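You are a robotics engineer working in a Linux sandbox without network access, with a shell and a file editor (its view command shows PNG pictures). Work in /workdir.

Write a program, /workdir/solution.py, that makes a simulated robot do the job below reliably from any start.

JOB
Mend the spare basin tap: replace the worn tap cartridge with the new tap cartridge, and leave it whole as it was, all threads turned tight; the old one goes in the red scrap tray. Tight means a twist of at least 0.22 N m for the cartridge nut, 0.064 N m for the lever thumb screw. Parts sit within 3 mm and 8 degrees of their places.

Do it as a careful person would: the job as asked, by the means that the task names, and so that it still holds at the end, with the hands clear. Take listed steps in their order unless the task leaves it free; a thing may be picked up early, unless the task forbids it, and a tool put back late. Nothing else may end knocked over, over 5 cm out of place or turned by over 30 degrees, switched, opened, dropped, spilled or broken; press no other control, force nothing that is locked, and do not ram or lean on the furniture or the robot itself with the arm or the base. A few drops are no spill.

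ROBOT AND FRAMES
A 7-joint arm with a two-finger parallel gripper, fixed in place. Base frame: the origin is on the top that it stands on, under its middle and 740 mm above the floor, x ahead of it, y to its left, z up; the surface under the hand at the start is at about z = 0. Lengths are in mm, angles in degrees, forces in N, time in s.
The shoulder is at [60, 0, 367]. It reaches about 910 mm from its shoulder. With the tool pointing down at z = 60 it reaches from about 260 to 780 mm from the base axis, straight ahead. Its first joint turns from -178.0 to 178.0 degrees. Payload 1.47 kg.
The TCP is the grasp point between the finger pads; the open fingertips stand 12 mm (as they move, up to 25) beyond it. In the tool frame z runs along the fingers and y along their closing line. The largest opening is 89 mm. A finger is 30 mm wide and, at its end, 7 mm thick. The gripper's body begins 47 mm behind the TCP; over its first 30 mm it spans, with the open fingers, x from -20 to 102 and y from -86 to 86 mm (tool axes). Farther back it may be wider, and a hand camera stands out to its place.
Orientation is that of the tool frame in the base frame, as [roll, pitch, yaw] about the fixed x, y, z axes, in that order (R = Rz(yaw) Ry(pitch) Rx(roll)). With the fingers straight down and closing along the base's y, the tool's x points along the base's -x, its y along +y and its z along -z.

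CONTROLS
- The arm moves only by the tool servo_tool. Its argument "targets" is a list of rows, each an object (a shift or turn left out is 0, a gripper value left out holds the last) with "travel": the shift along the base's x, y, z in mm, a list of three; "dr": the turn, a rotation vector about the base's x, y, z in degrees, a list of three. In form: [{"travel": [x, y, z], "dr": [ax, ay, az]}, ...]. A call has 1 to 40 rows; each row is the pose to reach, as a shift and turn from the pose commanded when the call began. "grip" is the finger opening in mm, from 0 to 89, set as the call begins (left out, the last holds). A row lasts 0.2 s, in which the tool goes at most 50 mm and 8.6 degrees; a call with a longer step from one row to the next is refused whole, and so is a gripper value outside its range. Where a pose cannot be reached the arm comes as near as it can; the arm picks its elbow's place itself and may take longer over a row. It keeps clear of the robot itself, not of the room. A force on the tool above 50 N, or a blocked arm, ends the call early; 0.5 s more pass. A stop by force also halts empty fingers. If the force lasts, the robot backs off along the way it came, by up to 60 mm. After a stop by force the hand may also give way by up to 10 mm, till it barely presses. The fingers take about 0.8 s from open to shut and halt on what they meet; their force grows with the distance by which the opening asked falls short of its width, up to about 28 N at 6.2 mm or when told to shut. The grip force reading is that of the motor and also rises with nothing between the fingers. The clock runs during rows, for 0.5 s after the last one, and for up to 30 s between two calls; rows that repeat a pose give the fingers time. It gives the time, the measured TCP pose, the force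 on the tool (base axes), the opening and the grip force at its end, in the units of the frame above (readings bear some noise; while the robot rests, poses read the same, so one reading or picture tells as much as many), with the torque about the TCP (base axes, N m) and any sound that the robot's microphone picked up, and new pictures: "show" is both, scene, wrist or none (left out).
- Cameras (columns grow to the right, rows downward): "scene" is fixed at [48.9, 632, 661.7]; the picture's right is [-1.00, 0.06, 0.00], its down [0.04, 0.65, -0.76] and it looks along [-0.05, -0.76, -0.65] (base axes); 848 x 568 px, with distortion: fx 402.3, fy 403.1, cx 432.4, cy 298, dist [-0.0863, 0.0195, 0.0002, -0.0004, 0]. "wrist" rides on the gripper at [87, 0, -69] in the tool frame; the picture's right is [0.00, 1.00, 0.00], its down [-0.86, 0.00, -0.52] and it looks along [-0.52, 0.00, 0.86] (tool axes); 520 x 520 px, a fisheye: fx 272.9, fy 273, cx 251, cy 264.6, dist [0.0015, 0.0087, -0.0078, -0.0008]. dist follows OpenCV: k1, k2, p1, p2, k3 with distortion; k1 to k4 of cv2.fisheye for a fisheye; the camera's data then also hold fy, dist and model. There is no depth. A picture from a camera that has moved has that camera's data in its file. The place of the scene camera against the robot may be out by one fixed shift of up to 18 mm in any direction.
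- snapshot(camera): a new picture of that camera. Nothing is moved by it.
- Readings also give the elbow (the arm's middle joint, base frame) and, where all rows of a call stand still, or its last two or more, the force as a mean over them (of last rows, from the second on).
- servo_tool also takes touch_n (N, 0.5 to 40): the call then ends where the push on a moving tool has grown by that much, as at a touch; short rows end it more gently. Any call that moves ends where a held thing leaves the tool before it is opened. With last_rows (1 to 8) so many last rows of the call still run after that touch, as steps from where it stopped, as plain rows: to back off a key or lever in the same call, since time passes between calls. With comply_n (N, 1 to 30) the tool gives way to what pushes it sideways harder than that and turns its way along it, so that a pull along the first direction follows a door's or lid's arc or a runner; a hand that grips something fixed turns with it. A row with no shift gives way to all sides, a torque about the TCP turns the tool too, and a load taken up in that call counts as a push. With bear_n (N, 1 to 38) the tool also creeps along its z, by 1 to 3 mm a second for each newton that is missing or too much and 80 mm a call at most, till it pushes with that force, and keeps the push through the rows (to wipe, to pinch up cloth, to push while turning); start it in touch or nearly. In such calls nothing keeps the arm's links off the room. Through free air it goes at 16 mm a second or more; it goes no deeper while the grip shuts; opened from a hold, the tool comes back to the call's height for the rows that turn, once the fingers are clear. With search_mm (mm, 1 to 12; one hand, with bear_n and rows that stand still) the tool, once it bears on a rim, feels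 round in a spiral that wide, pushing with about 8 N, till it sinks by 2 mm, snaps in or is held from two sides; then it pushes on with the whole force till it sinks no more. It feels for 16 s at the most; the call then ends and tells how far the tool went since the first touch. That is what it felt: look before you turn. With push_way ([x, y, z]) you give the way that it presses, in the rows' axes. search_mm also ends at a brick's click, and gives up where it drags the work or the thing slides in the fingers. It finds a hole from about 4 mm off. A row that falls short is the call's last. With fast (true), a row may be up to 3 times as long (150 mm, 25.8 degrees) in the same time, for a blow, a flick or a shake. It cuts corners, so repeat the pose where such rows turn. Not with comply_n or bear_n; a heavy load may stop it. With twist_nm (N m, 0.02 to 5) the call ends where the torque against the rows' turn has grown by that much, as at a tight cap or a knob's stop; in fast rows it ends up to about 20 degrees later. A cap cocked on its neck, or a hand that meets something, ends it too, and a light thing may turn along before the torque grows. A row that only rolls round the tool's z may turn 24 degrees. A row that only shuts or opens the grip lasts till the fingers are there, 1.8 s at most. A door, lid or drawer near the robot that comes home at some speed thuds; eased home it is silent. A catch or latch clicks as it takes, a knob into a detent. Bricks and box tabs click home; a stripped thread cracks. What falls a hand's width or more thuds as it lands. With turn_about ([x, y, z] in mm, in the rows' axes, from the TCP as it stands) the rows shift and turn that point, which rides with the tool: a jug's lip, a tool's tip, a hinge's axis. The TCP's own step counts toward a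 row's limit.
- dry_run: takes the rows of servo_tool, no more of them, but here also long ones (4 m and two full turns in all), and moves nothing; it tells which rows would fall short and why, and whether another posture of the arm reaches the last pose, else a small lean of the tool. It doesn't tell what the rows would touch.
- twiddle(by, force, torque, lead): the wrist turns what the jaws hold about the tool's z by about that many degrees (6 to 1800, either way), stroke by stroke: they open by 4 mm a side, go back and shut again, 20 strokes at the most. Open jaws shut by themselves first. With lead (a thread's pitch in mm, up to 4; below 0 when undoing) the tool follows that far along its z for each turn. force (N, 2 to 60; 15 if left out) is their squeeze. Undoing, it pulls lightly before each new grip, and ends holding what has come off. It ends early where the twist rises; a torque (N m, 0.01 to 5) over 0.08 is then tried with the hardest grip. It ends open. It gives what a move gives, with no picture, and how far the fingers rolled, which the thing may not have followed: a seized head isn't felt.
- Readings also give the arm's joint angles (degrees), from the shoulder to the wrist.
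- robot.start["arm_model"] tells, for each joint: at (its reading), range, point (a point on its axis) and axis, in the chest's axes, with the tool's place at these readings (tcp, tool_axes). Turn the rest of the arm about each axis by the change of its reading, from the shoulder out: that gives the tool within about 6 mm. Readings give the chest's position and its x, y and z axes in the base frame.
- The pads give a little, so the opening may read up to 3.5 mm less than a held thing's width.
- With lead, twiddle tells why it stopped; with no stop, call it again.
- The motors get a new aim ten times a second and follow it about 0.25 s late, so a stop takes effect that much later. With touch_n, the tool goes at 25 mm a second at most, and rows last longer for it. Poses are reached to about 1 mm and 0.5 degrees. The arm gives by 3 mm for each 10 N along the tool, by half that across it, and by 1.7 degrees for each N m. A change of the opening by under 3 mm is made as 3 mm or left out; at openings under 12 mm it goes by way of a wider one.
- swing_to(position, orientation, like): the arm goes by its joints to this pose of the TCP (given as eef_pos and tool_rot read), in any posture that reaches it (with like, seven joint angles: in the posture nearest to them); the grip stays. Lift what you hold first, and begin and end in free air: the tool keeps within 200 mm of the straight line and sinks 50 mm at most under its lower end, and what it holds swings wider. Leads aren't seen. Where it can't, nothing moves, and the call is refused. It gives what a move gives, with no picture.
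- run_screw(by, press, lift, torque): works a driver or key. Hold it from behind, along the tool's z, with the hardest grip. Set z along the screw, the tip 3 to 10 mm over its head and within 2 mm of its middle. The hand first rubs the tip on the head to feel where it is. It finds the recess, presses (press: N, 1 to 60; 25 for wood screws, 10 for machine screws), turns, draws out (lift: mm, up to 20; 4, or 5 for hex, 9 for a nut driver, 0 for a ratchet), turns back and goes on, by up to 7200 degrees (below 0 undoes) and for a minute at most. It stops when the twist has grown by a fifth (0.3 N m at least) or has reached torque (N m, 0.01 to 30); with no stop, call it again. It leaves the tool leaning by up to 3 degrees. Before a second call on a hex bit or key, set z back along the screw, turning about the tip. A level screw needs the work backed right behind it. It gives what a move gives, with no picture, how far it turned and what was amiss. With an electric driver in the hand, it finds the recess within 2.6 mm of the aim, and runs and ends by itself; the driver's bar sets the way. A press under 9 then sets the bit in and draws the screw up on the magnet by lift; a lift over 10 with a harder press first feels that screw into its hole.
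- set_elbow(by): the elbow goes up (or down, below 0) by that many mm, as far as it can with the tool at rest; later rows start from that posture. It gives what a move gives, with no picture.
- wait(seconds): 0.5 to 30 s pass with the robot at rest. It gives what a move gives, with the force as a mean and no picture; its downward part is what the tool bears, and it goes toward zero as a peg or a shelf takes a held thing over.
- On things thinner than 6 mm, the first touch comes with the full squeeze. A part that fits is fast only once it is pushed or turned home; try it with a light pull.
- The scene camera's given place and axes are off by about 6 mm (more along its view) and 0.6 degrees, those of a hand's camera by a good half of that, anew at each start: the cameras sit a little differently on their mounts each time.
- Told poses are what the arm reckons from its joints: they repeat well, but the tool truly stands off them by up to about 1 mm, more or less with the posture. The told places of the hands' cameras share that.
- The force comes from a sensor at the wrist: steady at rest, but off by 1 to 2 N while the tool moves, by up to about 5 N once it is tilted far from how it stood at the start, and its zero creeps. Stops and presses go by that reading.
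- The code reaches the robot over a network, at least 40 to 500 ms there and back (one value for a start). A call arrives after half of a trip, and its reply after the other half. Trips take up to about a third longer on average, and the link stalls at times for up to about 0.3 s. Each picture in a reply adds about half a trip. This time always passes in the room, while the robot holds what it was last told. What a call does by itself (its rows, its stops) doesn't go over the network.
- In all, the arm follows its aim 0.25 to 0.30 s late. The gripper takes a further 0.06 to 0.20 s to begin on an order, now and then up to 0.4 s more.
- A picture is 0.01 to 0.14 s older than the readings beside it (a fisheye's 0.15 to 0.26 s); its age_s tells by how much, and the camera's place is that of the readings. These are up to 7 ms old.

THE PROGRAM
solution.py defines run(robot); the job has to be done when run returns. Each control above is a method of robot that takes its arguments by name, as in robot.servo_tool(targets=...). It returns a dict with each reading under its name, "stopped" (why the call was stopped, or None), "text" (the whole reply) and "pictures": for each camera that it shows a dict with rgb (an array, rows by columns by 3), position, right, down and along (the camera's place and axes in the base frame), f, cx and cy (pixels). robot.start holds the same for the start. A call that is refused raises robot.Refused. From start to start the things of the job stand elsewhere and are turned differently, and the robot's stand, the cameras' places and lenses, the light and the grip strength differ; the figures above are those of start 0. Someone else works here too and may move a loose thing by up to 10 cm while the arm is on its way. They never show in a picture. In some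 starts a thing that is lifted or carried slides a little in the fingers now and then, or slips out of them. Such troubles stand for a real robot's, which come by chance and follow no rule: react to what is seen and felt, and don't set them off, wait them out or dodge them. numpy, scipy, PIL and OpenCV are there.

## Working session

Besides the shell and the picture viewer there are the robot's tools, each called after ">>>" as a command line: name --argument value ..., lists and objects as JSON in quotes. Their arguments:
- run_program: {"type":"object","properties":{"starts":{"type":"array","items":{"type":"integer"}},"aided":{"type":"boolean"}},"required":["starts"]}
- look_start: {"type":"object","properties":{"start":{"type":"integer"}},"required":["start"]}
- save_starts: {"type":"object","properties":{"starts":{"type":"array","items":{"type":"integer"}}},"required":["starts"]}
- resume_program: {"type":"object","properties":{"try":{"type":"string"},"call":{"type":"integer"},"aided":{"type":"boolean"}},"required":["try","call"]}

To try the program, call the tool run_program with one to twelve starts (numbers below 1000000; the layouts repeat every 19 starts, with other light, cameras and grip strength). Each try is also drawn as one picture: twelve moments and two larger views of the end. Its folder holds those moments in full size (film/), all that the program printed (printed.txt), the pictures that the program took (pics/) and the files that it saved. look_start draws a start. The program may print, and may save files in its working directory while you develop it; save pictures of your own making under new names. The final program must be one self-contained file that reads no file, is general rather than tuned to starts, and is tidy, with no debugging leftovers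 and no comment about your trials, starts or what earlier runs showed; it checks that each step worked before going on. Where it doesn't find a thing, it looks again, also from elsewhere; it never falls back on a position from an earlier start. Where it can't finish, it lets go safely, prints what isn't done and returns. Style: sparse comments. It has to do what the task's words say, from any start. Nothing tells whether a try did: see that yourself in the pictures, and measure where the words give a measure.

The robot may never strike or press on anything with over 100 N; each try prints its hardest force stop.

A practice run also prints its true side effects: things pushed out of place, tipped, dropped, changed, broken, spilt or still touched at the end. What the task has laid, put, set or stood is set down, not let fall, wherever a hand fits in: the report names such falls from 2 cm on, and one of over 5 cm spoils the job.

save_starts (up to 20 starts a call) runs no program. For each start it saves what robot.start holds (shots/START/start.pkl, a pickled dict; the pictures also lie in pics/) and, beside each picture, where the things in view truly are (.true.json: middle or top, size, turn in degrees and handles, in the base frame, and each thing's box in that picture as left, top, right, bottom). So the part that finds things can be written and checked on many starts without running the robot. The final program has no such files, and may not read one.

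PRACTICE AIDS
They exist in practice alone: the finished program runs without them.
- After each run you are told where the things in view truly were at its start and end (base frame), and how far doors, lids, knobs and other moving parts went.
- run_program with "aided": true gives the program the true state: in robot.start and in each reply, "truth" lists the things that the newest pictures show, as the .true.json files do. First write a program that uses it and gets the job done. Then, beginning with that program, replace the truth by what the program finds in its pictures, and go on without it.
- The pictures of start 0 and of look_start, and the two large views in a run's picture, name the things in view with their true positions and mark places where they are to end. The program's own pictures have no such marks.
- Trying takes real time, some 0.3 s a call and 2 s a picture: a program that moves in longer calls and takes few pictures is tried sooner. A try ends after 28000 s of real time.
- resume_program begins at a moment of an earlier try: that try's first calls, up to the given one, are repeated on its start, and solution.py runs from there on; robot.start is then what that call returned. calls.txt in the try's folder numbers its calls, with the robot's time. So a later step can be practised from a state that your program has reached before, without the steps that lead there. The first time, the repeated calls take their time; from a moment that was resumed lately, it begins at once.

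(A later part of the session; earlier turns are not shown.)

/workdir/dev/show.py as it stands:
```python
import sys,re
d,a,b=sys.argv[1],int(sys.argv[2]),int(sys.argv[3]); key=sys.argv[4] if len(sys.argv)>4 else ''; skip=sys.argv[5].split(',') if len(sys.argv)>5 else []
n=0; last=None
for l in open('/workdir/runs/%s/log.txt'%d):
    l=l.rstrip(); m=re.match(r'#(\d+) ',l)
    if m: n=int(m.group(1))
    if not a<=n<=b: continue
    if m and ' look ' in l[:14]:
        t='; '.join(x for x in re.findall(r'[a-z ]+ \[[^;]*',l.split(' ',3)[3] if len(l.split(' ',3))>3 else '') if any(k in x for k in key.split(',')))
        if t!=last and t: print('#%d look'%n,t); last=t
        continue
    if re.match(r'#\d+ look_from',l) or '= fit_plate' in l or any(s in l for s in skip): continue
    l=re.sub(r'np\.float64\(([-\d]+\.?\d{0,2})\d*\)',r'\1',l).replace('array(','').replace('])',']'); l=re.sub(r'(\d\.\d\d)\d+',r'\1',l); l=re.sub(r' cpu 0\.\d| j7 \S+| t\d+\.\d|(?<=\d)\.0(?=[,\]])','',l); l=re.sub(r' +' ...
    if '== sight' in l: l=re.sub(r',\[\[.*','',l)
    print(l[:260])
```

View /workdir/runs/019_start69/film.png

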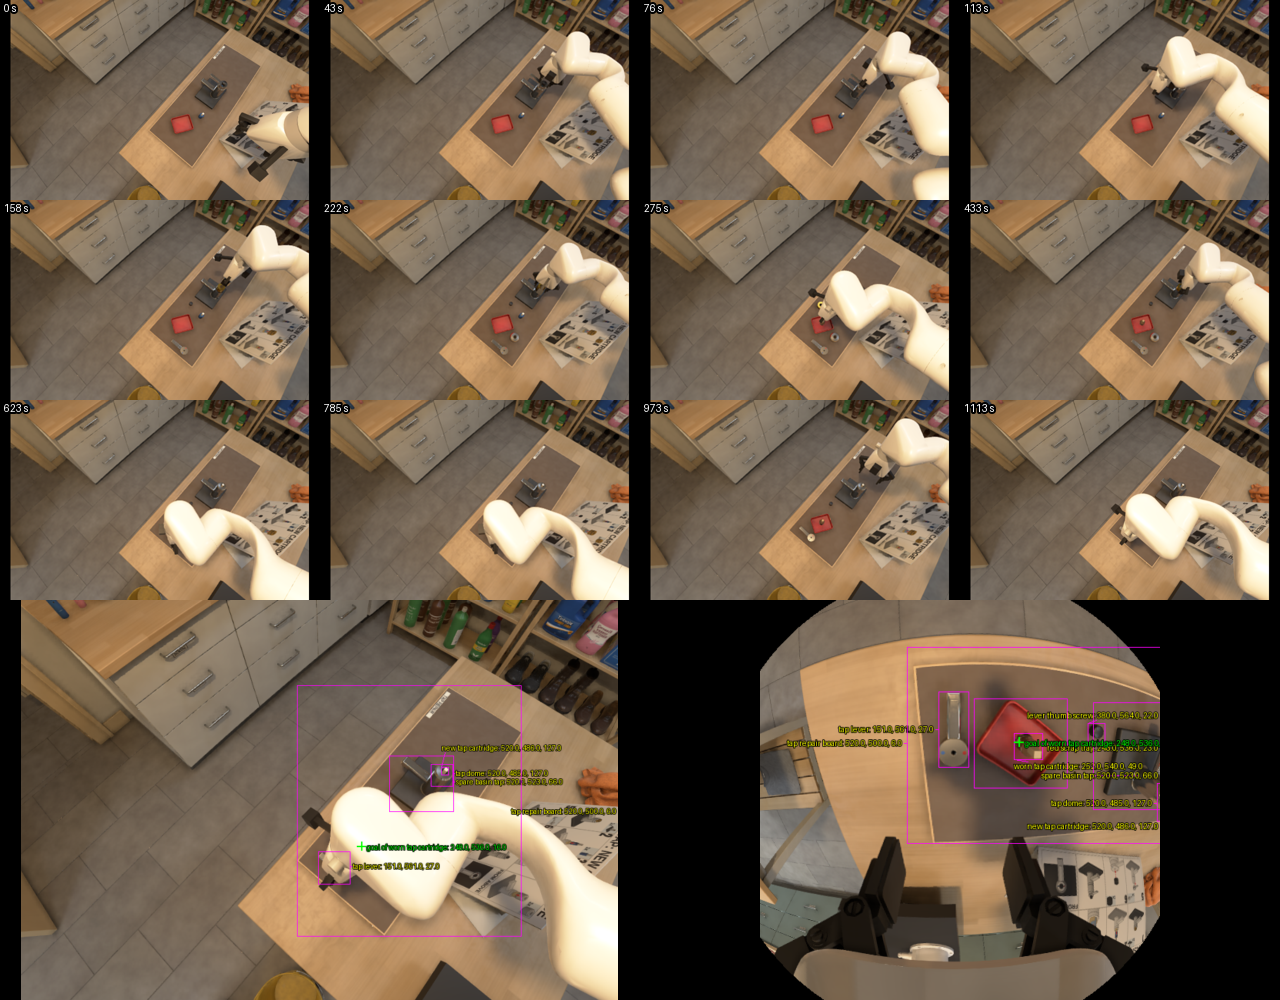

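```bash
cd /workdir; python3 dev/show.py 019_start69 255 395 "lever,tray" "= quality,fit_pose" | cut -c1-230
```

```text
#255 feel_top<press_home<fit p[520.6,486.9,171.8] r[179.7,-0.1,89.7] F[3.3,2.8,13.6] M[0.11,-0.13,0.05] op20.8/2.4
#256 feel_top<press_home<fit {'grip': 20} p[520.4,487,171.8] r[179.7,-0.1,89.8] F[2.9,2.5,13.9] M[0.08,-0.13,0.06] op20.8/1.3
#257 touch<feel_top<press_home {'touch_n': 2.5} p[520.3,487,171.9] r[179.7,-0.1,89.8] F[-0.6,-0.7,0.9] M[0.02,-0.04,0.01] op20.0/0.1 stopped in row 3: touch
 == feel_top ['dome'] 0.19
 == fit ['dome'] None
#258 travel<take<fit p[519.6,486.5,219.3] r[179.9,0.2,89.8] F[-0.7,-0.5,-0.6] M[0.07,-0.09,0.01] op19.5/0.1
#259 travel<take<fit {'grip': 60} p[141.1,434.5,219.6] r[179.8,0.1,89.9] F[-0.4,0,-0.1] M[-0.01,-0.05,0] op59.5/0.1
#260 take<fit p[141.2,434.5,93.9] r[179.9,0.2,89.8] F[-0.5,0.1,0.1] M[-0.03,-0.07,0.01] op59.5/0.0
#261 look  lever [148,532,27] y178 t0;  red scrap tray [249,530,23] y145 t0
 == sight ['lever'] (None
 == take ['lever'] False
#265 look  lever [151,561,27] y177 t0;  red scrap tray [249,530,23] y145 t0
 == inspect ['lever'] (0.33,'[149.58 528.93 12.51] tilt 1 axis -30 x 87.2') cpu 4.9
 == search ['lever'] [149.58 528.93 12.51] tilt 1 axis -30 x 87.2 cpu 40.1
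 == recover ['lever'] None cpu 40.1
#279 travel<take<fit {'grip': 60} p[149.1,529.6,219.6] r[-179.8,0,87.3] F[-0.3,0.2,0] M[-0.04,-0.03,0.02] op59.5/0.0
#280 take<fit p[148.8,528.8,94.2] r[-179.8,0.1,87.4] F[-0.6,0.3,-0.1] M[-0.05,-0.08,0.02] op59.5/0.1
 == sight ['lever'] ('[150.03 529.53 12.51] tilt 1 axis -31 x 86.7'
#282 take<fit p[148.3,529.6,94.1] r[-179.8,0,86.9] F[-0.3,-0.1,0] M[0.01,-0.04,0.02] op59.5/0.0
#283 lower_and_clasp<take<fit p[147.7,529.3,84.2] r[-179.8,0,86.9] F[-0.4,0.1,-0.1] M[-0.03,-0.04,0.02] op59.5/0.1
#284 touch<lower_and_clasp<take {'touch_n': 4} p[148,529.5,55.6] r[-179.9,0,86.9] F[-0.6,0.4,0.7] M[-0.02,-0.04,0.02] op59.5/0.1 stopped in row 8: touch
#285 lower_and_clasp<take<fit p[148,529.4,56.2] r[-179.8,0.1,86.9] F[-0.4,0.1,-0.3] M[-0.02,-0.05,0.01] op59.5/0.0
#286 release<lower_and_clasp<take {'grip': 60} p[147.9,529.2,56.1] r[-179.8,0,86.9] F[-0.4,0.1,-0.1] M[-0.02,-0.06,0.01] op59.5/0.1
TROUBLE fit ['lever',0] it is not between the fingers call 286
#287 withdraw p[147.7,529.8,250] r[179.8,0.2,86.9] F[-0.3,0.1,-0.3] M[-0.03,-0.03,0.02] op59.5/0.0
#290 look  lever [151,561,27] y177 t0;  red scrap tray [249,531,23] y145 t0
 == inspect ['lever'] (0.32,'[149.63 529.29 12.48] tilt 1 axis -22 x 87.2') cpu 5.5
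 == search ['lever'] [149.63 529.29 12.48] tilt 1 axis -22 x 87.2 cpu 40.1
 == recover ['lever'] None cpu 40.1
#304 travel<take<fit {'grip': 60} p[149.3,529,219.9] r[-179.9,0.1,87] F[-0.1,0.1,-0.2] M[-0.03,0,0.01] op59.5/0.1
#305 take<fit p[149.3,528.6,93.8] r[-179.9,0.1,87.1] F[-0.6,0.3,-0.1] M[-0.06,-0.08,0.01] op59.5/0.1
 == sight ['lever'] ('[150.28 529.64 12.48] tilt 1 axis -23 x 86.7'
#307 take<fit p[148.8,529.6,93.9] r[-179.9,0.1,86.6] F[-0.2,0,0] M[-0.02,-0.02,0.01] op59.5/0.0
#308 lower_and_clasp<take<fit p[148.4,529.2,84.3] r[-179.9,0.1,86.6] F[-0.6,0,0.2] M[-0.01,-0.08,0.01] op59.5/0.1
#309 touch<lower_and_clasp<take {'touch_n': 4} p[149.2,529.2,55.4] r[-180,0,86.6] F[-0.7,0.4,1] M[-0.03,-0.06,0.03] op59.5/0.1 stopped in row 8: touch
#310 lower_and_clasp<take<fit p[148.2,528.3,56.4] r[-179.9,0.1,86.6] F[-0.4,0.2,-0.3] M[-0.05,-0.06,0.02] op59.5/0.0
#311 release<lower_and_clasp<take {'grip': 60} p[148.3,528.5,56.5] r[-179.9,0.1,86.6] F[-0.5,0.2,-0.2] M[-0.04,-0.08,0.01] op59.5/0.0
TROUBLE fit ['lever',1] it is not between the fingers call 311
#312 withdraw p[148.1,528.7,250.1] r[-179.9,0.1,86.7] F[-0.3,0,0.2] M[-0.02,-0.04,0.02] op59.5/0.0
#315 look  lever [151,561,27] y177 t0;  red scrap tray [249,532,23] y145 t0
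 == inspect ['lever'] (0.33,'[149.72 529.28 12.58] tilt 2 axis -75 x 86.9') cpu 4.8
 == search ['lever'] [149.72 529.28 12.58] tilt 2 axis -75 x 86.9 cpu 41.9
#329 pick<recover<fit p[141.9,530.2,259.8] r[179.8,0.1,-165.2] F[-0.4,0.1,-0.1] M[-0.02,-0.05,0] op88.9/0.1
 == grips ['lever'] [([149.8 ,529. ,43.08],266.95,0,0,42),([149.69,527. ,43.08],266.95,5,5,42),([149.91,531. ,43.08],266.95,-5,-5,42)]
#330 dry_run reaches<pick<recover every row is in reach
#331 travel<pick<recover {'grip': 60} p[149.4,528.5,260.1] r[-179.9,0.1,86.9] F[-0.2,0.2,-0.3] M[-0.04,-0.02,0.01] op59.5/0.1
#332 lower_and_clasp<pick<recover p[149.1,529.1,88] r[-179.9,0.1,87] F[-0.2,0.1,-0.5] M[-0.02,-0.03,0] op59.5/0.1
#333 touch<lower_and_clasp<pick {'touch_n': 4} p[148.6,528.7,55.4] r[-180,0,87] F[-0.3,0.5,0.3] M[-0.01,-0.05,0.02] op60.1/0.1 stopped in row 9: touch
#334 lower_and_clasp<pick<recover p[148.7,528.7,56.3] r[-179.9,0.1,86.9] F[-0.2,-0.1,-0.5] M[0,-0.02,0.01] op59.5/0.0
#335 release<lower_and_clasp<pick {'grip': 60} p[148.7,528.9,56.4] r[-179.9,0.1,86.9] F[-0.3,-0.1,-0.7] M[0,-0.03,0.01] op59.5/0.0
TROUBLE fit ['lever',2] it is not between the fingers call 335
#336 withdraw p[148.9,528.7,249.7] r[-179.9,0.1,87] F[-0.3,-0.2,-0.4] M[0.01,-0.05,0] op59.5/0.1
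#339 look  lever [151,561,27] y177 t0;  red scrap tray [249,533,23] y145 t0
 == inspect ['lever'] (0.33,'[150.14 529.31 12.13] tilt 0 axis -81 x 86.4') cpu 4.6
 == search ['lever'] [150.14 529.31 12.13] tilt 0 axis -81 x 86.4 cpu 40.1
 == recover ['lever'] None cpu 40.1
 == take ['lever'] False
 == inspect ['lever'] (0.33,'[149.85 529.17 12.49] tilt 1 axis -67 x 87.2') cpu 5.5
 == search ['lever'] [149.85 529.17 12.49] tilt 1 axis -67 x 87.2 cpu 40.3
 == recover ['lever'] None cpu 40.3
 == take ['lever'] False
 == inspect ['lever'] (0.34,'[149.78 529.12 12.51] tilt 1 axis -120 x 86.5') cpu 5.5
 == search ['lever'] [149.78 529.12 12.51] tilt 1 axis -120 x 86.5 cpu 46.4
#385 pick<recover<fit p[144.5,531.5,259.7] r[179.6,0.2,-165.6] F[-0.5,0.6,-0.4] M[-0.11,-0.09,-0.01] op88.9/0.0
 == grips ['lever'] [([149.65,528.9 ,43.01],266.50,0,0,42),([149.77,530.9 ,43.01],266.50,-5,-5,42),([149.53,526.9 ,43.01],266.50,5,5,42)]
#386 dry_run reaches<pick<recover every row is in reach
#387 travel<pick<recover {'grip': 60} p[150.1,528.7,260.1] r[-179.9,0.1,86.2] F[-0.6,0.7,-0.5] M[-0.12,-0.09,0.01] op59.5/0.1
#388 lower_and_clasp<pick<recover p[150.1,529.2,87.6] r[-179.9,0.2,86.3] F[-0.6,0.5,-0.6] M[-0.1,-0.1,0.01] op59.5/0.0
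#389 touch<lower_and_clasp<pick {'touch_n': 4} p[150,529,55.5] r[-180,0.1,86.3] F[-0.3,0.3,0.4] M[-0.03,-0.07,0.01] op59.5/0.2 stopped in row 9: touch
#390 lower_and_clasp<pick<recover p[150.1,529,56.4] r[-179.9,0.1,86.2] F[-0.1,0.4,0] M[-0.07,-0.01,0] op59.5/0.1
#391 release<lower_and_clasp<pick {'grip': 60} p[150,529.1,56.4] r[-179.9,0.1,86.3] F[-0.3,0.5,-0.1] M[-0.08,-0.04,0] op59.5/0.1
TROUBLE fit ['lever',3] it is not between the fingers call 391
#392 withdraw p[149.7,528.8,250.1] r[-180,0,86.3] F[-0.5,0.4,-0.5] M[-0.07,-0.08,0] op59.5/0.0
#395 look  lever [151,561,27] y177 t0;  red scrap tray [249,534,23] y146 t0
```

```bash
cd /workdir; grep -n "over_tray\|locate_tap \[" runs/019_start69/log.txt | cut -c1-400; cat dev/replay.py; cat dev/t18.py; ls runs/019_start69 | head -100 | tr '\n' ' '
```

```text
20:   == locate_tap [] (array([520.84, 486.31,   0.  ]), np.float64(89.91194990505782), array([ 0.02, -1.75,  1.44]), array([ 0.22, -0.13,  0.  ]), Slab(middle=array([253.63, 535.14,   0.  ]), yaw=144.78240585327148, half=(55.0, 45.0)), '[357.28 478.52  12.  ] tilt 0 axis 0 x 0.0') cpu 2.4
205:#164 look_from<over_tray<scrap  t264.1 p[253.2, 534.4, 220.0] r[-179.8, 0.2, 89.9] F[-0.3, -0.1, -0.6] M[0.01, -0.04, 0.0] op9.9/26.1 j7 -15.6  
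206:#165 look look<look_from<over_tray new c [354,474,45] y-102 t0; c nut [331,603,25] y126 t0; dome [231,433,32] y-180 t0; lever [141,466,27] y-180 t0; screw [380,564,22] y126 t0; worn c [254,536,183] y-180 t0; red scrap tray [249,530,23] y145 t0; spare basin tap [520,523,66] y-180 t0
207:   == over_tray [] Slab(middle=array([252.08, 533.49,   0.  ]), yaw=143.97262954711914, half=(55.0, 45.0)) cpu 0.1
215:#172 look_from<over_tray<scrap  t275.0 p[251.9, 532.3, 219.9] r[179.8, -0.2, 89.8] F[-0.3, -0.2, -0.3] M[0.03, -0.05, 0.0] op28.1/0.1 j7 -15.4  
216:#173 look_from<over_tray<scrap  t276.0 p[251.2, 533.3, 220.0] r[179.8, -0.1, 89.9] F[-0.4, -0.1, -0.2] M[0.01, -0.06, 0.01] op28.1/0.1 j7 -15.3  
217:#174 look look<look_from<over_tray new c [354,474,45] y-102 t0; c nut [331,603,25] y126 t0; dome [231,433,32] y-180 t0; lever [141,466,27] y-180 t0; screw [380,564,22] y126 t0; worn c [253,534,49] y180 t0; red scrap tray [249,530,23] y145 t0; spare basin tap [520,523,66] y-180 t0
218:   == over_tray [] Slab(middle=array([251.84, 533.97,   0.  ]), yaw=144.46231842041016, half=(55.0, 45.0)) cpu 0.1
# offline replay of logged surveys
import sys, pickle, glob, re, time
exec(''.join(open('/workdir/dev/%s.py'%n).read() for n in 'motion cam coarse plate shape find parts bench job'.split()))
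np.set_printoptions(precision=2, suppress=True)
NAMES={SCREW:'lever thumb screw',LEVER:'tap lever',DOME:'tap dome',NUT:'cartridge nut',WORN:'worn tap cartridge',NEW:'new tap cartridge'}
def cases(pattern):
    for d in sorted(glob.glob('/workdir/runs/'+pattern)):
        L=open(d+'/log.txt').read().split('\n'); cur=[]; ins=[]; prev=''; part=None; out=[]
        for l in L:
            m=re.match(r'#(\d+) look ',l)
            if m:
                n=int(m.group(1))
                if 'survey' in prev:
                    if len(cur)==4: cur=[]
                    cur.append(n)
                    if len(cur)==4: out.append(dict(dir=d,views=cur,ins=[],part=None))
                elif 'inspect' in prev and out: out[-1]['ins'].append(n)
            m=re.search(r"== inspect \['(.*?)'\]",l)
            if m and out and not out[-1]['part']: out[-1]['part']=[p for p in NAMES if p.name==m.group(1)][0]
            if re.match(r'#\d+ ',l) and ' look ' not in l[:14]: prev=l
        seen=set()
        for c in out:
            if not c['part']: continue
            c['T']={}
            for n in c['views']: c['T'].update(load(c,n)['truth'])
            t=c['T'].get(NAMES[c['part']])
            key=t and (c['part'],round(t['centre'][0]/8),round(t['centre'][1]/8),round(t['tilt']/10))
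            if t and key not in seen: seen.add(key); c['t']=t; yield c
def load(c,n): return pickle.load(open(f"{c['dir']}/v{n:03d}.pkl",'rb'))
def job(c):
    files=sorted(int(f.split('/v')[-1][:-4]) for f in glob.glob(c['dir']+'/v*.pkl'))
    mount=load(c,c['views'][0])['mount']; T0=load(c,files[3])['truth']; b=T0['tap repair board']; T=c['T']
    j=Job.__new__(Job); j.bench=B=Bench(); B.board=Slab(at(b['centre'],12.), b['yaw']+180, BOARD_HALF)
    B.axis=at(T0['tap dome']['centre'],0); B.plate=Slab(B.axis+25*way(b['yaw']-90), b['yaw']+180, PLATE_HALF); B.loose={NEW:Pose(at(T0['new tap cartridge']['centre'],12),turn(0))}; j.things_at_first=B.things(); B.loose={}
    for p,name in NAMES.items():
        t=T.get(name)
        if t and t['centre'][2]<90:
            place=at(t['centre'],t['foot_top_z'][0]); rot=turn(t['yaw']-90)
            B.loose[p]=Pose(place-(rot.apply((31,0,0)) if p is LEVER else 0),rot)
    B.loose[c['part']]=None
    j.overviews=[((),View(load(c,o)['pic'],mount)) for o in files[1:5]]
    it=iter(c['views']); j.look_from=lambda **k: View(load(c,next(it))['pic'],mount)
    j.hand=type('H',(),dict(load=0))(); j.mount=mount
    return j
def off(c,pose):
    P=c['part'].shape.points(pose); return apart((P.min(0)+P.max(0))/2,np.array(c['t']['centre'],float))
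exec(open('/workdir/dev/replay.py').read())
B=Bench(); B.board=Slab(np.array([550,0,12.]),-90,BOARD_HALF); B.axis=np.array([535,0,0.]); B.plate=Slab(B.axis+25*way(0),-90,PLATE_HALF)
B.tray=Slab(np.array([550,270,0.]),-90,TRAY_HALF)
B.loose={p:None for p in (SCREW,LEVER,DOME,NUT,NEW)}
def lying(part,c,yaw,pitch=90,floor=12): return part.shape.resting(Rot.from_euler('yz',(pitch,yaw),degrees=True),at(c,floor))
for part,r in ((NEW,12.5),(NUT,20.5),(DOME,24),(SCREW,10.8)):
    touch=np.sqrt(r*r-(r-10)**2)
    res=[]
    for name,c,yaw,pitch,fl in (('plate side',(560,85+touch),0,90,12),('plate side up',(560,85+r),0,0,12),('plate back',(495-touch,0),90,90,12),('tray side',(550,215-r),0,90,12),('tray side up',(550,215-r),0,0,12),('tap side',(535,27+r),0,90,22),('tap up',(535,27+r),0,0,22),('under spout',(590,0),90,90,22),('under spout2',(595,0),0,90,22),('tray mid',(550,270),0,90,16),('tray edge',(550,270+53-r),0,90,16),('tray corner up',(550+43-r,270+53-r),0,0,16)):
        g=B.grips(part,lying(part,np.array(c),yaw,pitch,fl)); res.append('%s:%d'%(name,len(g)))
    print(part.name,res)
calls.txt film film.png log.txt pics printed.txt replies.pkl solution.py start.pkl v002.pkl v005.pkl v008.pkl v010.pkl v012.pkl v014.pkl v016.pkl v032.pkl v077.pkl v080.pkl v092.pkl v095.pkl v107.pkl v110.pkl v155.pkl v158.pkl v165.pkl v174.pkl v176.pkl v179.pkl v181.pkl v183.pkl v185.pkl v198.pkl v212.pkl v220.pkl v239.pkl v247.pkl v261.pkl v265.pkl v268.pkl v270.pkl v272.pkl v274.pkl v276.pkl v278.pkl v281.pkl v290.pkl v293.pkl v295.pkl v297.pkl v299.pkl v301.pkl v303.pkl v306.pkl v315.pkl v318.pkl v320.pkl v322.pkl v324.pkl v326.pkl v328.pkl v339.pkl v342.pkl v344.pkl v346.pkl v348.pkl v350.pkl v352.pkl v355.pkl v358.pkl v360.pkl v362.pkl v364.pkl v366.pkl v368.pkl v371.pkl v374.pkl v376.pkl v378.pkl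 v380.pkl v382.pkl v384.pkl v395.pkl v398.pkl v400.pkl v402.pkl v404.pkl v406.pkl v408.pkl v411.pkl v420.pkl v423.pkl v425.pkl v427.pkl v429.pkl v431.pkl v433.pkl 
```

```bash
cd /workdir; grep -n "== \(fit\|remove\|find_tap\|recover\|take\)\|TROUBLE" runs/019_start67/log.txt | cut -c1-120; awk '/#18[0-9] |#19[0-9] |#20[0-9] |#21[0-9] |fit_plate|find_plate/' runs/019_start67/log.txt | sed -n '8,80p' | cut -c1-260
```

```text
37:   == find_tap [] None cpu 2.7
92:   == remove ['thumb screw'] None cpu 0.4
114:   == remove ['lever'] None cpu 0.3
136:   == remove ['dome'] None cpu 0.3
191:   == remove ['cartridge nut'] None cpu 0.4
218:   == remove ['worn cartridge'] None cpu 0.3
243:   == take_cartridge [] True cpu 2.6
279:TROUBLE fit ['new cartridge', 0] the tap is not clearly seen call 212
312:   == recover ['new cartridge'] None cpu 5.7
337:   == take_cartridge [] True cpu 2.9
355:   == fit ['new cartridge'] None cpu 8.6
368:   == take ['cartridge nut'] True cpu 0.1
391:   == fit ['cartridge nut'] None cpu 0.2
405:   == take ['dome'] True cpu 0.1
423:   == fit ['dome'] None cpu 0.2
436:   == take ['lever'] True cpu 0.1
465:   == fit ['lever'] None cpu 0.3
477:   == take ['thumb screw'] True cpu 0.1
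502:   == fit ['thumb screw'] None cpu 0.2
   = fit_plate (array([621.84,  30.43,   0.  ]), np.float64(44.999818908295175), np.float64(0.7708333333333334))
#180 look look<view_from<take_cartridge new c [593,220,45] y-90 t0; c nut [499,191,25] y76 t0; dome [430,104,32] y135 t0; lever [712,-95,27] y135 t0; screw [501,107,22] y79 t0; worn c [357,216,49] y135 t0; spare basin tap [631,38,66] y135 t0; red scrap tray [3
#181 view_from<take_cartridge<fit  t317.0 p[597.8, 222.0, 139.0] r[179.8, 0.0, 104.9] F[-0.1, -0.2, 0.5] M[0.03, -0.04, 0.01] op28.1/0.0 j7 -65.1  
#182 look look<view_from<take_cartridge new c [593,220,45] y-90 t0; c nut [499,191,25] y76 t0; dome [430,104,32] y135 t0; lever [712,-95,27] y135 t0; screw [501,107,22] y79 t0; worn c [357,216,49] y135 t0; spare basin tap [631,38,66] y135 t0; red scrap tray [3
#183 view_from<take_cartridge<fit  t322.7 p[594.3, 221.3, 129.3] r[-179.9, 0.1, 1.4] F[-0.1, -0.2, 0.5] M[0.03, -0.04, 0.0] op28.1/0.1 j7 27.3  
#184 look look<view_from<take_cartridge new c [593,220,45] y-90 t0; c nut [499,191,25] y76 t0; dome [430,104,32] y135 t0; lever [712,-95,27] y135 t0; screw [501,107,22] y79 t0; worn c [357,216,49] y135 t0; spare basin tap [631,38,66] y135 t0; red scrap tray [3
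#185 take_cartridge<fit  t324.8 p[592.7, 219.8, 129.5] r[-179.9, 0.1, 1.5] F[-0.2, -0.2, 0.7] M[0.02, -0.06, 0.0] op28.1/0.0 j7 27.2  
#186 lower_and_clasp<take_cartridge<fit  t325.9 p[592.8, 219.8, 125.2] r[-179.9, 0.1, 1.5] F[-0.3, 0.0, 0.5] M[-0.01, -0.07, 0.01] op28.1/0.1 j7 27.2  
#187 touch<lower_and_clasp<take_cartridge {'touch_n': 4} t328.5 p[593.6, 219.3, 80.3] r[-179.9, 0.1, 1.5] F[-0.3, -0.4, 0.7] M[0.05, -0.07, 0.0] op28.1/0.0 j7 27.8  
#188 clasp<lower_and_clasp<take_cartridge {'grip': 0} t329.9 p[592.7, 220.1, 80.3] r[-179.9, 0.1, 1.5] F[-0.5, -0.2, 0.7] M[0.03, -0.1, 0.01] op9.9/27.8 j7 27.9  
#189 release<take_cartridge<fit {'grip': 28} t331.3 p[592.8, 220.1, 80.2] r[-179.9, 0.1, 1.5] F[-0.4, -0.2, 0.7] M[0.03, -0.09, 0.0] op28.1/0.0 j7 27.9  
#190 take_cartridge<fit  t334.7 p[593.6, 219.9, 80.5] r[179.9, 0.0, 91.7] F[-0.5, 0.0, 0.4] M[-0.01, -0.1, 0.0] op28.1/0.0 j7 -49.8  
#191 lower_and_clasp<take_cartridge<fit  t335.7 p[593.3, 220.0, 80.5] r[179.9, 0.0, 91.6] F[-0.4, 0.0, 0.5] M[-0.02, -0.08, 0.0] op28.1/0.0 j7 -49.7  
#192 touch<lower_and_clasp<take_cartridge {'touch_n': 4} t336.7 p[593.3, 220.0, 80.4] r[179.9, 0.0, 91.6] F[-0.4, 0.0, 0.5] M[0.0, -0.08, 0.0] op28.1/0.1 j7 -49.7  
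#193 clasp<lower_and_clasp<take_cartridge {'grip': 0} t338.3 p[593.3, 220.0, 80.3] r[180.0, 0.0, 91.6] F[-0.3, 0.0, 0.5] M[-0.01, -0.07, 0.0] op9.9/28.0 j7 -49.7  
#194 lift<take_cartridge<fit {'touch_n': 14} t340.6 p[593.0, 220.1, 100.3] r[180.0, 0.0, 91.6] F[-0.4, -0.2, 0.4] M[0.0, -0.09, 0.01] op9.9/27.1 j7 -50.5  
#195 lift<take_cartridge<fit  t342.4 p[593.0, 219.3, 218.7] r[-179.9, 0.0, 91.6] F[-0.4, -0.3, -0.3] M[0.02, -0.08, 0.0] op9.9/27.6 j7 -55.5  
#196 travel<over_tap<lower_on  t347.0 p[604.3, 11.8, 219.2] r[-179.8, 0.0, -44.8] F[-0.4, -0.2, 0.4] M[0.02, -0.07, 0.01] op9.9/27.4 j7 48.4  
#197 look look<over_tap<lower_on new c [605,13,184] y136 t0; c nut [499,191,25] y76 t0; dome [430,104,32] y135 t0; lever [712,-95,27] y135 t0; screw [501,107,22] y79 t0; worn c [357,216,49] y135 t0; spare basin tap [631,38,66] y135 t0; red scrap tray [353,213,
   = fit_plate (array([622.55,  29.09,   0.  ]), np.float64(45.059255209842334), np.float64(0.3333333333333333))
   = find_plate (array([622.78,  27.35,   0.  ]), np.float64(44.999818908295175))
   = fit_plate (array([622.55,  29.09,   0.  ]), np.float64(45.04846325698432), np.float64(0.3333333333333333))
#198 travel<over_tap<lower_on  t348.6 p[603.4, 12.1, 228.9] r[-179.7, 0.0, -44.8] F[-0.3, -0.3, 0.0] M[0.04, -0.07, 0.0] op9.9/28.5 j7 48.3  
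#199 travel<over_tap<lower_on  t349.8 p[603.4, 12.0, 228.9] r[-179.8, 0.0, -44.8] F[-0.4, -0.3, 0.0] M[0.04, -0.08, 0.0] op9.9/28.2 j7 48.3  
#200 look look<over_tap<lower_on new c [605,13,193] y136 t0; c nut [499,191,25] y76 t0; dome [430,104,32] y135 t0; lever [712,-95,27] y135 t0; screw [501,107,22] y79 t0; worn c [357,216,49] y135 t0; spare basin tap [631,38,66] y135 t0; red scrap tray [353,213,
   = fit_plate (array([622.88,  29.17,   0.  ]), np.float64(45.00264413364082), np.float64(0.3125))
   = find_plate (array([622.78,  27.35,   0.  ]), np.float64(44.999818908295175))
   = fit_plate (array([622.87,  29.16,   0.  ]), np.float64(45.025249967364715), np.float64(0.3125))
#201 travel<over_tap<lower_on  t351.3 p[604.0, 12.2, 239.5] r[-179.8, 0.1, -44.8] F[0.0, -0.2, 0.1] M[0.03, -0.01, 0.0] op9.9/28.0 j7 48.1  
#202 travel<over_tap<lower_on  t352.6 p[603.9, 12.1, 239.7] r[-179.8, 0.0, -44.8] F[0.0, -0.2, 0.0] M[0.03, -0.03, 0.01] op9.9/28.0 j7 48.1  
#203 look look<over_tap<lower_on new c [605,13,204] y136 t0; c nut [499,191,25] y76 t0; dome [430,104,32] y135 t0; lever [712,-95,27] y135 t0; screw [501,107,22] y79 t0; worn c [357,216,49] y135 t0; spare basin tap [631,38,66] y135 t0; red scrap tray [353,213,
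   = fit_plate (array([623.12,  29.3 ,   0.  ]), np.float64(44.98326227864821), np.float64(0.28125))
   = find_plate (array([622.78,  27.35,   0.  ]), np.float64(44.999818908295175))
   = fit_plate (array([622.93,  29.56,   0.  ]), np.float64(44.94245318714261), np.float64(0.3020833333333333))
#204 travel<over_tap<lower_on  t354.1 p[603.9, 12.7, 249.6] r[-179.7, 0.0, -44.8] F[-0.2, -0.1, 0.3] M[0.01, -0.05, 0.01] op9.9/28.0 j7 48.1  
#205 travel<over_tap<lower_on  t355.3 p[603.9, 12.7, 249.4] r[-179.8, 0.1, -44.8] F[-0.3, -0.3, 0.6] M[0.04, -0.07, 0.01] op9.9/27.6 j7 48.1  
#206 look look<over_tap<lower_on new c [605,14,214] y136 t0; c nut [499,191,25] y76 t0; dome [430,104,32] y135 t0; lever [712,-95,27] y135 t0; screw [501,107,22] y79 t0; worn c [357,216,49] y135 t0; spare basin tap [631,38,66] y135 t0; red scrap tray [353,213,
   = fit_plate (array([622.42,  29.27,   0.  ]), np.float64(44.99196535531474), np.float64(0.3333333333333333))
   = find_plate (array([622.78,  27.35,   0.  ]), np.float64(44.999818908295175))
   = fit_plate (array([622.44,  29.23,   0.  ]), np.float64(45.00801482761023), np.float64(0.3333333333333333))
#207 travel<over_tap<lower_on  t356.9 p[603.5, 12.0, 259.0] r[-179.8, 0.1, -44.8] F[-0.7, -0.1, -0.2] M[0.0, -0.11, 0.01] op9.9/28.0 j7 47.9  
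#208 travel<over_tap<lower_on  t358.1 p[603.6, 12.0, 259.4] r[-179.8, 0.1, -44.8] F[-0.2, -0.2, 0.0] M[0.03, -0.05, 0.0] op9.9/28.0 j7 47.9  
#209 look look<over_tap<lower_on new c [605,13,224] y136 t0; c nut [499,191,25] y76 t0; dome [430,104,32] y135 t0; lever [712,-95,27] y135 t0; screw [501,107,22] y79 t0; worn c [357,216,49] y135 t0; spare basin tap [631,38,66] y135 t0; red scrap tray [353,213,
   = fit_plate (array([622.83,  29.26,   0.  ]), np.float64(45.0128329660991), np.float64(0.3020833333333333))
   = find_plate (array([622.78,  27.35,   0.  ]), np.float64(44.999818908295175))
   = fit_plate (array([622.82,  29.24,   0.  ]), np.float64(45.017419560868866), np.float64(0.3020833333333333))
#210 travel<over_tap<lower_on  t359.7 p[603.9, 12.7, 269.2] r[-179.8, 0.1, -44.8] F[0.0, -0.3, 0.0] M[0.03, -0.02, 0.01] op9.9/28.3 j7 47.9  
#211 travel<over_tap<lower_on  t360.9 p[604.0, 12.6, 269.1] r[-179.8, 0.1, -44.8] F[-0.3, -0.3, 0.3] M[0.02, -0.07, 0.0] op9.9/28.3 j7 47.9  
#212 look look<over_tap<lower_on new c [605,14,234] y136 t0; c nut [499,191,25] y76 t0; dome [430,104,32] y135 t0; lever [712,-95,27] y135 t0; screw [501,107,22] y79 t0; worn c [357,216,49] y135 t0; spare basin tap [631,38,66] y135 t0; red scrap tray [353,213,
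   = fit_plate (array([622.34,  29.85,   0.  ]), np.float64(44.8067899564701), np.float64(0.2604166666666667))
   = find_plate (array([622.78,  27.35,   0.  ]), np.float64(44.999818908295175))
   = fit_plate (array([622.36,  29.84,   0.  ]), np.float64(44.79171740861607), np.float64(0.2604166666666667))
#213 travel<park<withdraw  t365.0 p[549.7, 141.1, 219.4] r[179.9, 0.2, 44.7] F[-0.2, -0.4, 0.2] M[0.04, -0.05, 0.0] op9.9/27.8 j7 -21.6  
#214 put_down<park<withdraw  t366.4 p[550.0, 140.8, 140.2] r[-179.9, -0.1, 45.1] F[-0.3, -0.2, 0.3] M[0.01, -0.07, 0.0] op9.9/28.0 j7 -18.1  
#215 touch<put_down<park {'touch_n': 3} t369.0 p[549.8, 141.1, 96.3] r[-179.9, -0.1, 45.1] F[-0.2, -0.2, 0.0] M[0.02, -0.04, 0.0] op9.9/28.1 j7 -15.7  
#216 touch<put_down<park {'touch_n': 2} t371.6 p[550.6, 140.8, 80.2] r[-180.0, -0.1, 45.1] F[-0.4, -0.4, 0.9] M[0.04, -0.09, 0.01] op9.9/27.6 j7 -15.0 stopped in row 9: touch 
#217 release<put_down<park {'grip': 27.9} t373.1 p[550.6, 140.8, 80.1] r[-180.0, -0.1, 45.1] F[-0.4, -0.5, 0.6] M[0.06, -0.08, 0.01] op28.1/0.1 j7 -15.0  
#218 put_down<park<withdraw  t374.7 p[550.0, 140.8, 135.1] r[-180.0, -0.2, 45.1] F[-0.1, -0.3, 0.7] M[0.03, -0.04, 0.0] op28.1/0.2 j7 -17.9  
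#219 withdraw  t377.3 p[550.0, 141.6, 250.3] r[-180.0, -0.1, 45.1] F[-0.3, -0.5, 0.5] M[0.07, -0.05, 0.01] op28.1/0.1 j7 -23.7  
   = fit_plate (array([621.92,  30.02,   0.  ]), np.float64(45.05380296384357), np.float64(0.7708333333333334))
   = fit_plate (array([622.08,  30.32,   0.  ]), np.float64(45.05470979187758), np.float64(0.7916666666666666))
   = fit_plate (array([622.13,  30.23,   0.  ]), np.float64(45.11280352295888), np.float64(0.8020833333333334))
   = fit_plate (array([621.94,  30.06,   0.  ]), np.float64(45.08477250183277), np.float64(0.6875))
   = fit_plate (array([621.62,  30.19,   0.  ]), np.float64(45.118744494108924), np.float64(0.7916666666666666))
   = fit_plate (array([622.02,  29.88,   0.  ]), np.float64(45.18721155607201), np.float64(0.78125))
```

```bash
cd /workdir; python3 dev/show.py 019_start71 215 300 "nut" "= quality,fit_pose" | cut -c1-250; grep -n "== \(fit\|remove\|find_tap\|recover\|take\)\|TROUBLE" runs/019_start73/log.txt | cut -c1-120
```

```text
#215 look  c nut [781,-149,25] y86 t0
 == sight ['cartridge nut'] ('[ 727.8 -140.65 12. ] tilt 0 axis 113 x 45.3'
#216 take<fit p[727.8,-140.5,95.3] r[179.9,-0.1,45.4] F[-0.3,0,-0.2] M[0,-0.03,0] op59.3/0.0
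#217 look  c nut [790,-150,25] y85 t0
 == sight ['cartridge nut'] (None
 == take ['cartridge nut'] False
 == inspect ['cartridge nut'] (0.39,'[ 789.4 -151.17 12. ] tilt 0 axis 0 x -172.7') cpu 1.1
 == search ['cartridge nut'] [ 789.4 -151.17 12. ] tilt 0 axis 0 x -172.7 cpu 12.3
 == recover ['cartridge nut'] None cpu 12.3
#235 travel<take<fit {'grip': 59} p[763,-146.1,218.8] r[-179.8,-0.1,-36.4] F[-0.3,-0.2,-0.2] M[0.06,-0.03,0] op58.9/0.1 ['out of reach,approached as far as the arm can: row 19 (row 19: the arm is stretched; short by 3.0 mm and 4.0 degrees)']
TROUBLE fit ['cartridge nut',0] the arm did not get there call 235
#236 withdraw p[762.2,-145.8,228.9] r[-179.7,-0.3,-36.3] F[0.1,-0.4,-0.3] M[0.06,0.03,-0.01] op58.9/0.0 ['out of reach,approached as far as the arm can: row 2 (row 2: the arm is stretched; short by 11.0 mm and 0.0 degrees)']
#237 withdraw p[761.3,-145.2,234.4] r[-179.7,-0.2,-36.3] F[0,-0.2,0.1] M[0.03,0.01,0] op58.9/0.1 ['out of reach,approached as far as the arm can: row 1 (row 1: the arm is stretched; short by 5.0 mm and 0.0 degrees)']
#238 withdraw p[759.2,-144.9,240.7] r[179.8,-0.2,-36.3] F[-0.1,-0.1,-0.7] M[0.02,0,0] op58.9/0.0 ['out of reach,approached as far as the arm can: row 2 (row 2: the arm is stretched; short by 8.0 mm and 0.0 degrees)']
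#239 withdraw p[757,-145.1,249.9] r[-179.8,0,-36.4] F[-0.1,-0.1,-0.6] M[0.02,-0.01,-0.02] op58.9/0.1
 == inspect ['cartridge nut'] (0.39,'[ 790.18 -150.93 12. ] tilt 0 axis 0 x -170.4') cpu 1.2
 == search ['cartridge nut'] [ 790.18 -150.93 12. ] tilt 0 axis 0 x -170.4 cpu 12.5
 == recover ['cartridge nut'] None cpu 12.5
#255 travel<take<fit {'grip': 59} p[762.5,-145.7,218.9] r[-179.8,0,-31.3] F[-0.5,-0.1,-0.7] M[0.02,-0.06,0] op58.9/0.0 ['out of reach,approached as far as the arm can: row 19 (row 19: the arm is stretched; short by 4.0 mm and 8.0 degrees)']
TROUBLE fit ['cartridge nut',1] the arm did not get there call 255
#256 withdraw p[760.9,-145.5,230.8] r[-179.8,-0.1,-31.3] F[-0.4,-0.1,-0.8] M[0.03,-0.06,0] op58.9/0.1 ['out of reach,approached as far as the arm can: row 2 (row 2: the arm is stretched; short by 9.0 mm and 0.0 degrees)']
#257 withdraw p[758.8,-144.8,249.1] r[179.9,-0.4,-31.3] F[-0.3,-0.1,-0.4] M[0.03,-0.04,0] op58.9/0.1
 == inspect ['cartridge nut'] (0.39,'[ 789.5 -151.03 12. ] tilt 0 axis 0 x 176.5') cpu 1.1
 == search ['cartridge nut'] [ 789.5 -151.03 12. ] tilt 0 axis 0 x 176.5 cpu 12.1
#273 pick<recover<fit p[731.5,-139.8,257.3] r[179.7,0,109.1] F[-0.3,0.2,-0.9] M[0,-0.03,-0.01] op88.9/0.0
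 == grips ['cartridge nut'] [([ 789.5 ,-151.03,46.5 ],225.09,0,0,41.0),([ 789.5 ,-151.03,46.5 ],255.09,0,0,41.0),([ 789.5 ,-151.03,46.5 ],555.09,0,0,41.0)] cpu 4.2
#274 dry_run reaches<pick<recover would fall short: row 4,5,6,7,8,9 (row 4: the arm is stretched; short by 5.0 mm and 4.0 degrees; no clear posture reaches the last pose from here; it does with the tool turned by [0,-30,0] degrees about the base axes
#275 dry_run reaches<pick<recover would fall short: row 4,5,6,7,8,9 (row 4: the arm is stretched; short by 5.0 mm and 2.0 degrees; no clear posture reaches the last pose from here; it does with the tool turned by [15,-26,0] degrees about the base axe
#276 dry_run reaches<pick<recover would fall short: row 4,5,6,7,8,9 (row 4: the arm is stretched; short by 3.0 mm and 3.0 degrees; no clear posture reaches the last pose from here; it does with the tool turned by [8,-29,0] degrees about the base axes
#277 dry_run reaches<pick<recover would fall short: row 5,6,7,8,9 (row 5: the arm is stretched; short by 10.0 mm and 1.0 degrees; no clear posture reaches the last pose from here; it does with the tool turned by [8,-29,0] degrees about the base axes)
#278 dry_run reaches<pick<recover would fall short: row 4,5,6,7,8,9 (row 4: the arm is stretched; short by 4.0 mm and 7.0 degrees; no clear posture reaches the last pose from here; it does with the tool turned by [15,-26,0] degrees about the base axe
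#279 dry_run reaches<pick<recover would fall short: row 4,5,6,7,8,9 (row 4: the arm is stretched; short by 4.0 mm and 6.0 degrees; no clear posture reaches the last pose from here; it does with the tool turned by [0,-30,0] degrees about the base axes
#280 dry_run reaches<pick<recover would fall short: row 4,5,6,7,8,9 (row 4: the arm is stretched; short by 3.0 mm and 4.0 degrees; no clear posture reaches the last pose from here; it does with the tool turned by [8,-29,0] degrees about the base axes
#281 dry_run reaches<pick<recover would fall short: row 4,5,6,7,8,9 (row 4: the arm is stretched; short by 3.0 mm and 3.0 degrees; no clear posture reaches the last pose from here; it does with the tool turned by [-8,-29,0] degrees about the base axe
#282 dry_run reaches<pick<recover would fall short: row 4,5,6,7,8,9 (row 4: the arm is stretched; short by 4.0 mm and 8.0 degrees; no clear posture reaches the last pose from here; it does with the tool turned by [-21,-21,0] degrees about the base ax
#283 dry_run reaches<pick<recover would fall short: row 4,5,6,7,8,9 (row 4: the arm is stretched; short by 5.0 mm and 3.0 degrees; no clear posture reaches the last pose from here; it does with the tool turned by [0,-30,2] degrees about the base axes
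#284 dry_run reaches<pick<recover would fall short: row 4,5,6,7,8,9 (row 4: the arm is stretched; short by 5.0 mm and 3.0 degrees; no clear posture reaches the last pose from here; it does with the tool turned by [0,-30,-2] degrees about the base axe
#285 dry_run reaches<pick<recover would fall short: row 4,5,6,7,8,9 (row 4: the arm is stretched; short by 6.0 mm and 6.0 degrees; no clear posture reaches the last pose from here; it does with the tool turned by [8,-29,0] degrees about the base axes
#286 dry_run reaches<pick<recover would fall short: row 5,6,7,8,9 (row 5: the arm is stretched; short by 9.0 mm and 4.0 degrees; no clear posture reaches the last pose from here; it does with the tool turned by [15,-26,2] degrees about the base axes)
#287 dry_run reaches<pick<recover would fall short: row 4,5,6,7,8,9 (row 4: the arm is stretched; short by 7.0 mm and 4.0 degrees; no clear posture reaches the last pose from here; it does with the tool turned by [15,-26,-2] degrees about the base ax
#288 dry_run reaches<pick<recover would fall short: row 5,6,7,8,9 (row 5: the arm is stretched; short by 6.0 mm and 6.0 degrees; no clear posture reaches the last pose from here; it does with the tool turned by [-7,-13,-1] degrees about the base axes
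#289 dry_run reaches<pick<recover would fall short: row 4,5,6,7,8,9 (row 4: the arm is stretched; short by 8.0 mm and 14.0 degrees; no clear posture reaches the last pose from here; it does with the tool turned by [-8,-29,0] degrees about the base ax
#290 dry_run reaches<pick<recover would fall short: row 4,5,6,7,8,9 (row 4: the arm is stretched; short by 9.0 mm and 1.0 degrees; no clear posture reaches the last pose from here; it does with the tool turned by [8,-29,-3] degrees about the base axe
#291 dry_run reaches<pick<recover would fall short: row 5,6,7,8,9 (row 5: the arm is stretched; short by 6.0 mm and 1.0 degrees; no clear posture reaches the last pose from here; it does with the tool turned by [8,-29,3] degrees about the base axes)
#292 dry_run reaches<pick<recover would fall short: row 7,8 (row 7: the arm is stretched; short by 9.0 mm and 16.0 degrees; another posture of the arm reaches the last pose)
#293 dry_run reaches<pick<recover would fall short: row 4,5,6,7,8,9 (row 4: the arm is stretched; short by 9.0 mm and 19.0 degrees; no clear posture reaches the last pose from here; it does with the tool turned by [0,-30,-2] degrees about the base ax
#294 dry_run reaches<pick<recover would fall short: row 7,8,9 (row 7: the arm is stretched; short by 6.0 mm and 9.0 degrees; no clear posture reaches the last pose from here; it does with the tool turned by [0,-15,1] degrees about the base axes)
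#295 dry_run reaches<pick<recover would fall short: row 3,4,5,6,7,8,9 (row 3: the arm is stretched; short by 2.0 mm and 3.0 degrees; no clear posture reaches the last pose from here; it does with the tool turned by [8,-29,-3] degrees about the base a
#296 dry_run reaches<pick<recover would fall short: row 6,7,8,9 (row 6: the arm is stretched; short by 2.0 mm and 4.0 degrees; no clear posture reaches the last pose from here; it does with the tool turned by [8,-29,3] degrees about the base axes)
#297 dry_run reaches<pick<recover would fall short: row 3,4,5,6,7,8,9 (row 3: the arm is stretched; short by 3.0 mm and 3.0 degrees; no clear posture reaches the last pose from here; it does with the tool turned by [-8,-29,-3] degrees about the base 
#298 dry_run reaches<pick<recover would fall short: row 6,7,8,9 (row 6: the arm is stretched; short by 6.0 mm and 14.0 degrees; no clear posture reaches the last pose from here; it does with the tool turned by [-8,-29,3] degrees about the base axes)
#299 dry_run reaches<pick<recover would fall short: row 6,7,8,9 (row 6: the arm is stretched; short by 9.0 mm and 274.0 degrees; no clear posture reaches the last pose from here; it does with the tool turned by [-21,-21,3] degrees about the base axes
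#300 dry_run reaches<pick<recover would fall short: row 3,4,5,6,7,8,9 (row 3: the arm is stretched; short by 3.0 mm and 8.0 degrees; no clear posture reaches the last pose from here; it does with the tool turned by [-21,-21,-3] degrees about the base
41:   == find_tap [] None cpu 2.8
97:   == remove ['thumb screw'] None cpu 0.4
119:   == remove ['lever'] None cpu 0.3
141:   == remove ['dome'] None cpu 0.3
197:   == remove ['cartridge nut'] None cpu 0.4
224:   == remove ['worn cartridge'] None cpu 0.3
235:   == take_cartridge [] False cpu 2.3
297:   == recover ['new cartridge'] None cpu 21.2
308:   == take_cartridge [] False cpu 2.5
452:   == recover ['new cartridge'] None cpu 47.1
479:   == take_cartridge [] True cpu 3.5
498:   == fit ['new cartridge'] None cpu 76.7
505:   == take ['cartridge nut'] False cpu 0.0
536:   == recover ['cartridge nut'] None cpu 12.5
549:   == take ['cartridge nut'] True cpu 0.1
572:   == fit ['cartridge nut'] None cpu 12.8
585:   == take ['dome'] True cpu 0.1
603:   == fit ['dome'] None cpu 0.2
616:   == take ['lever'] True cpu 0.1
645:   == fit ['lever'] None cpu 0.4
657:   == take ['thumb screw'] True cpu 0.1
682:   == fit ['thumb screw'] None cpu 0.3
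```

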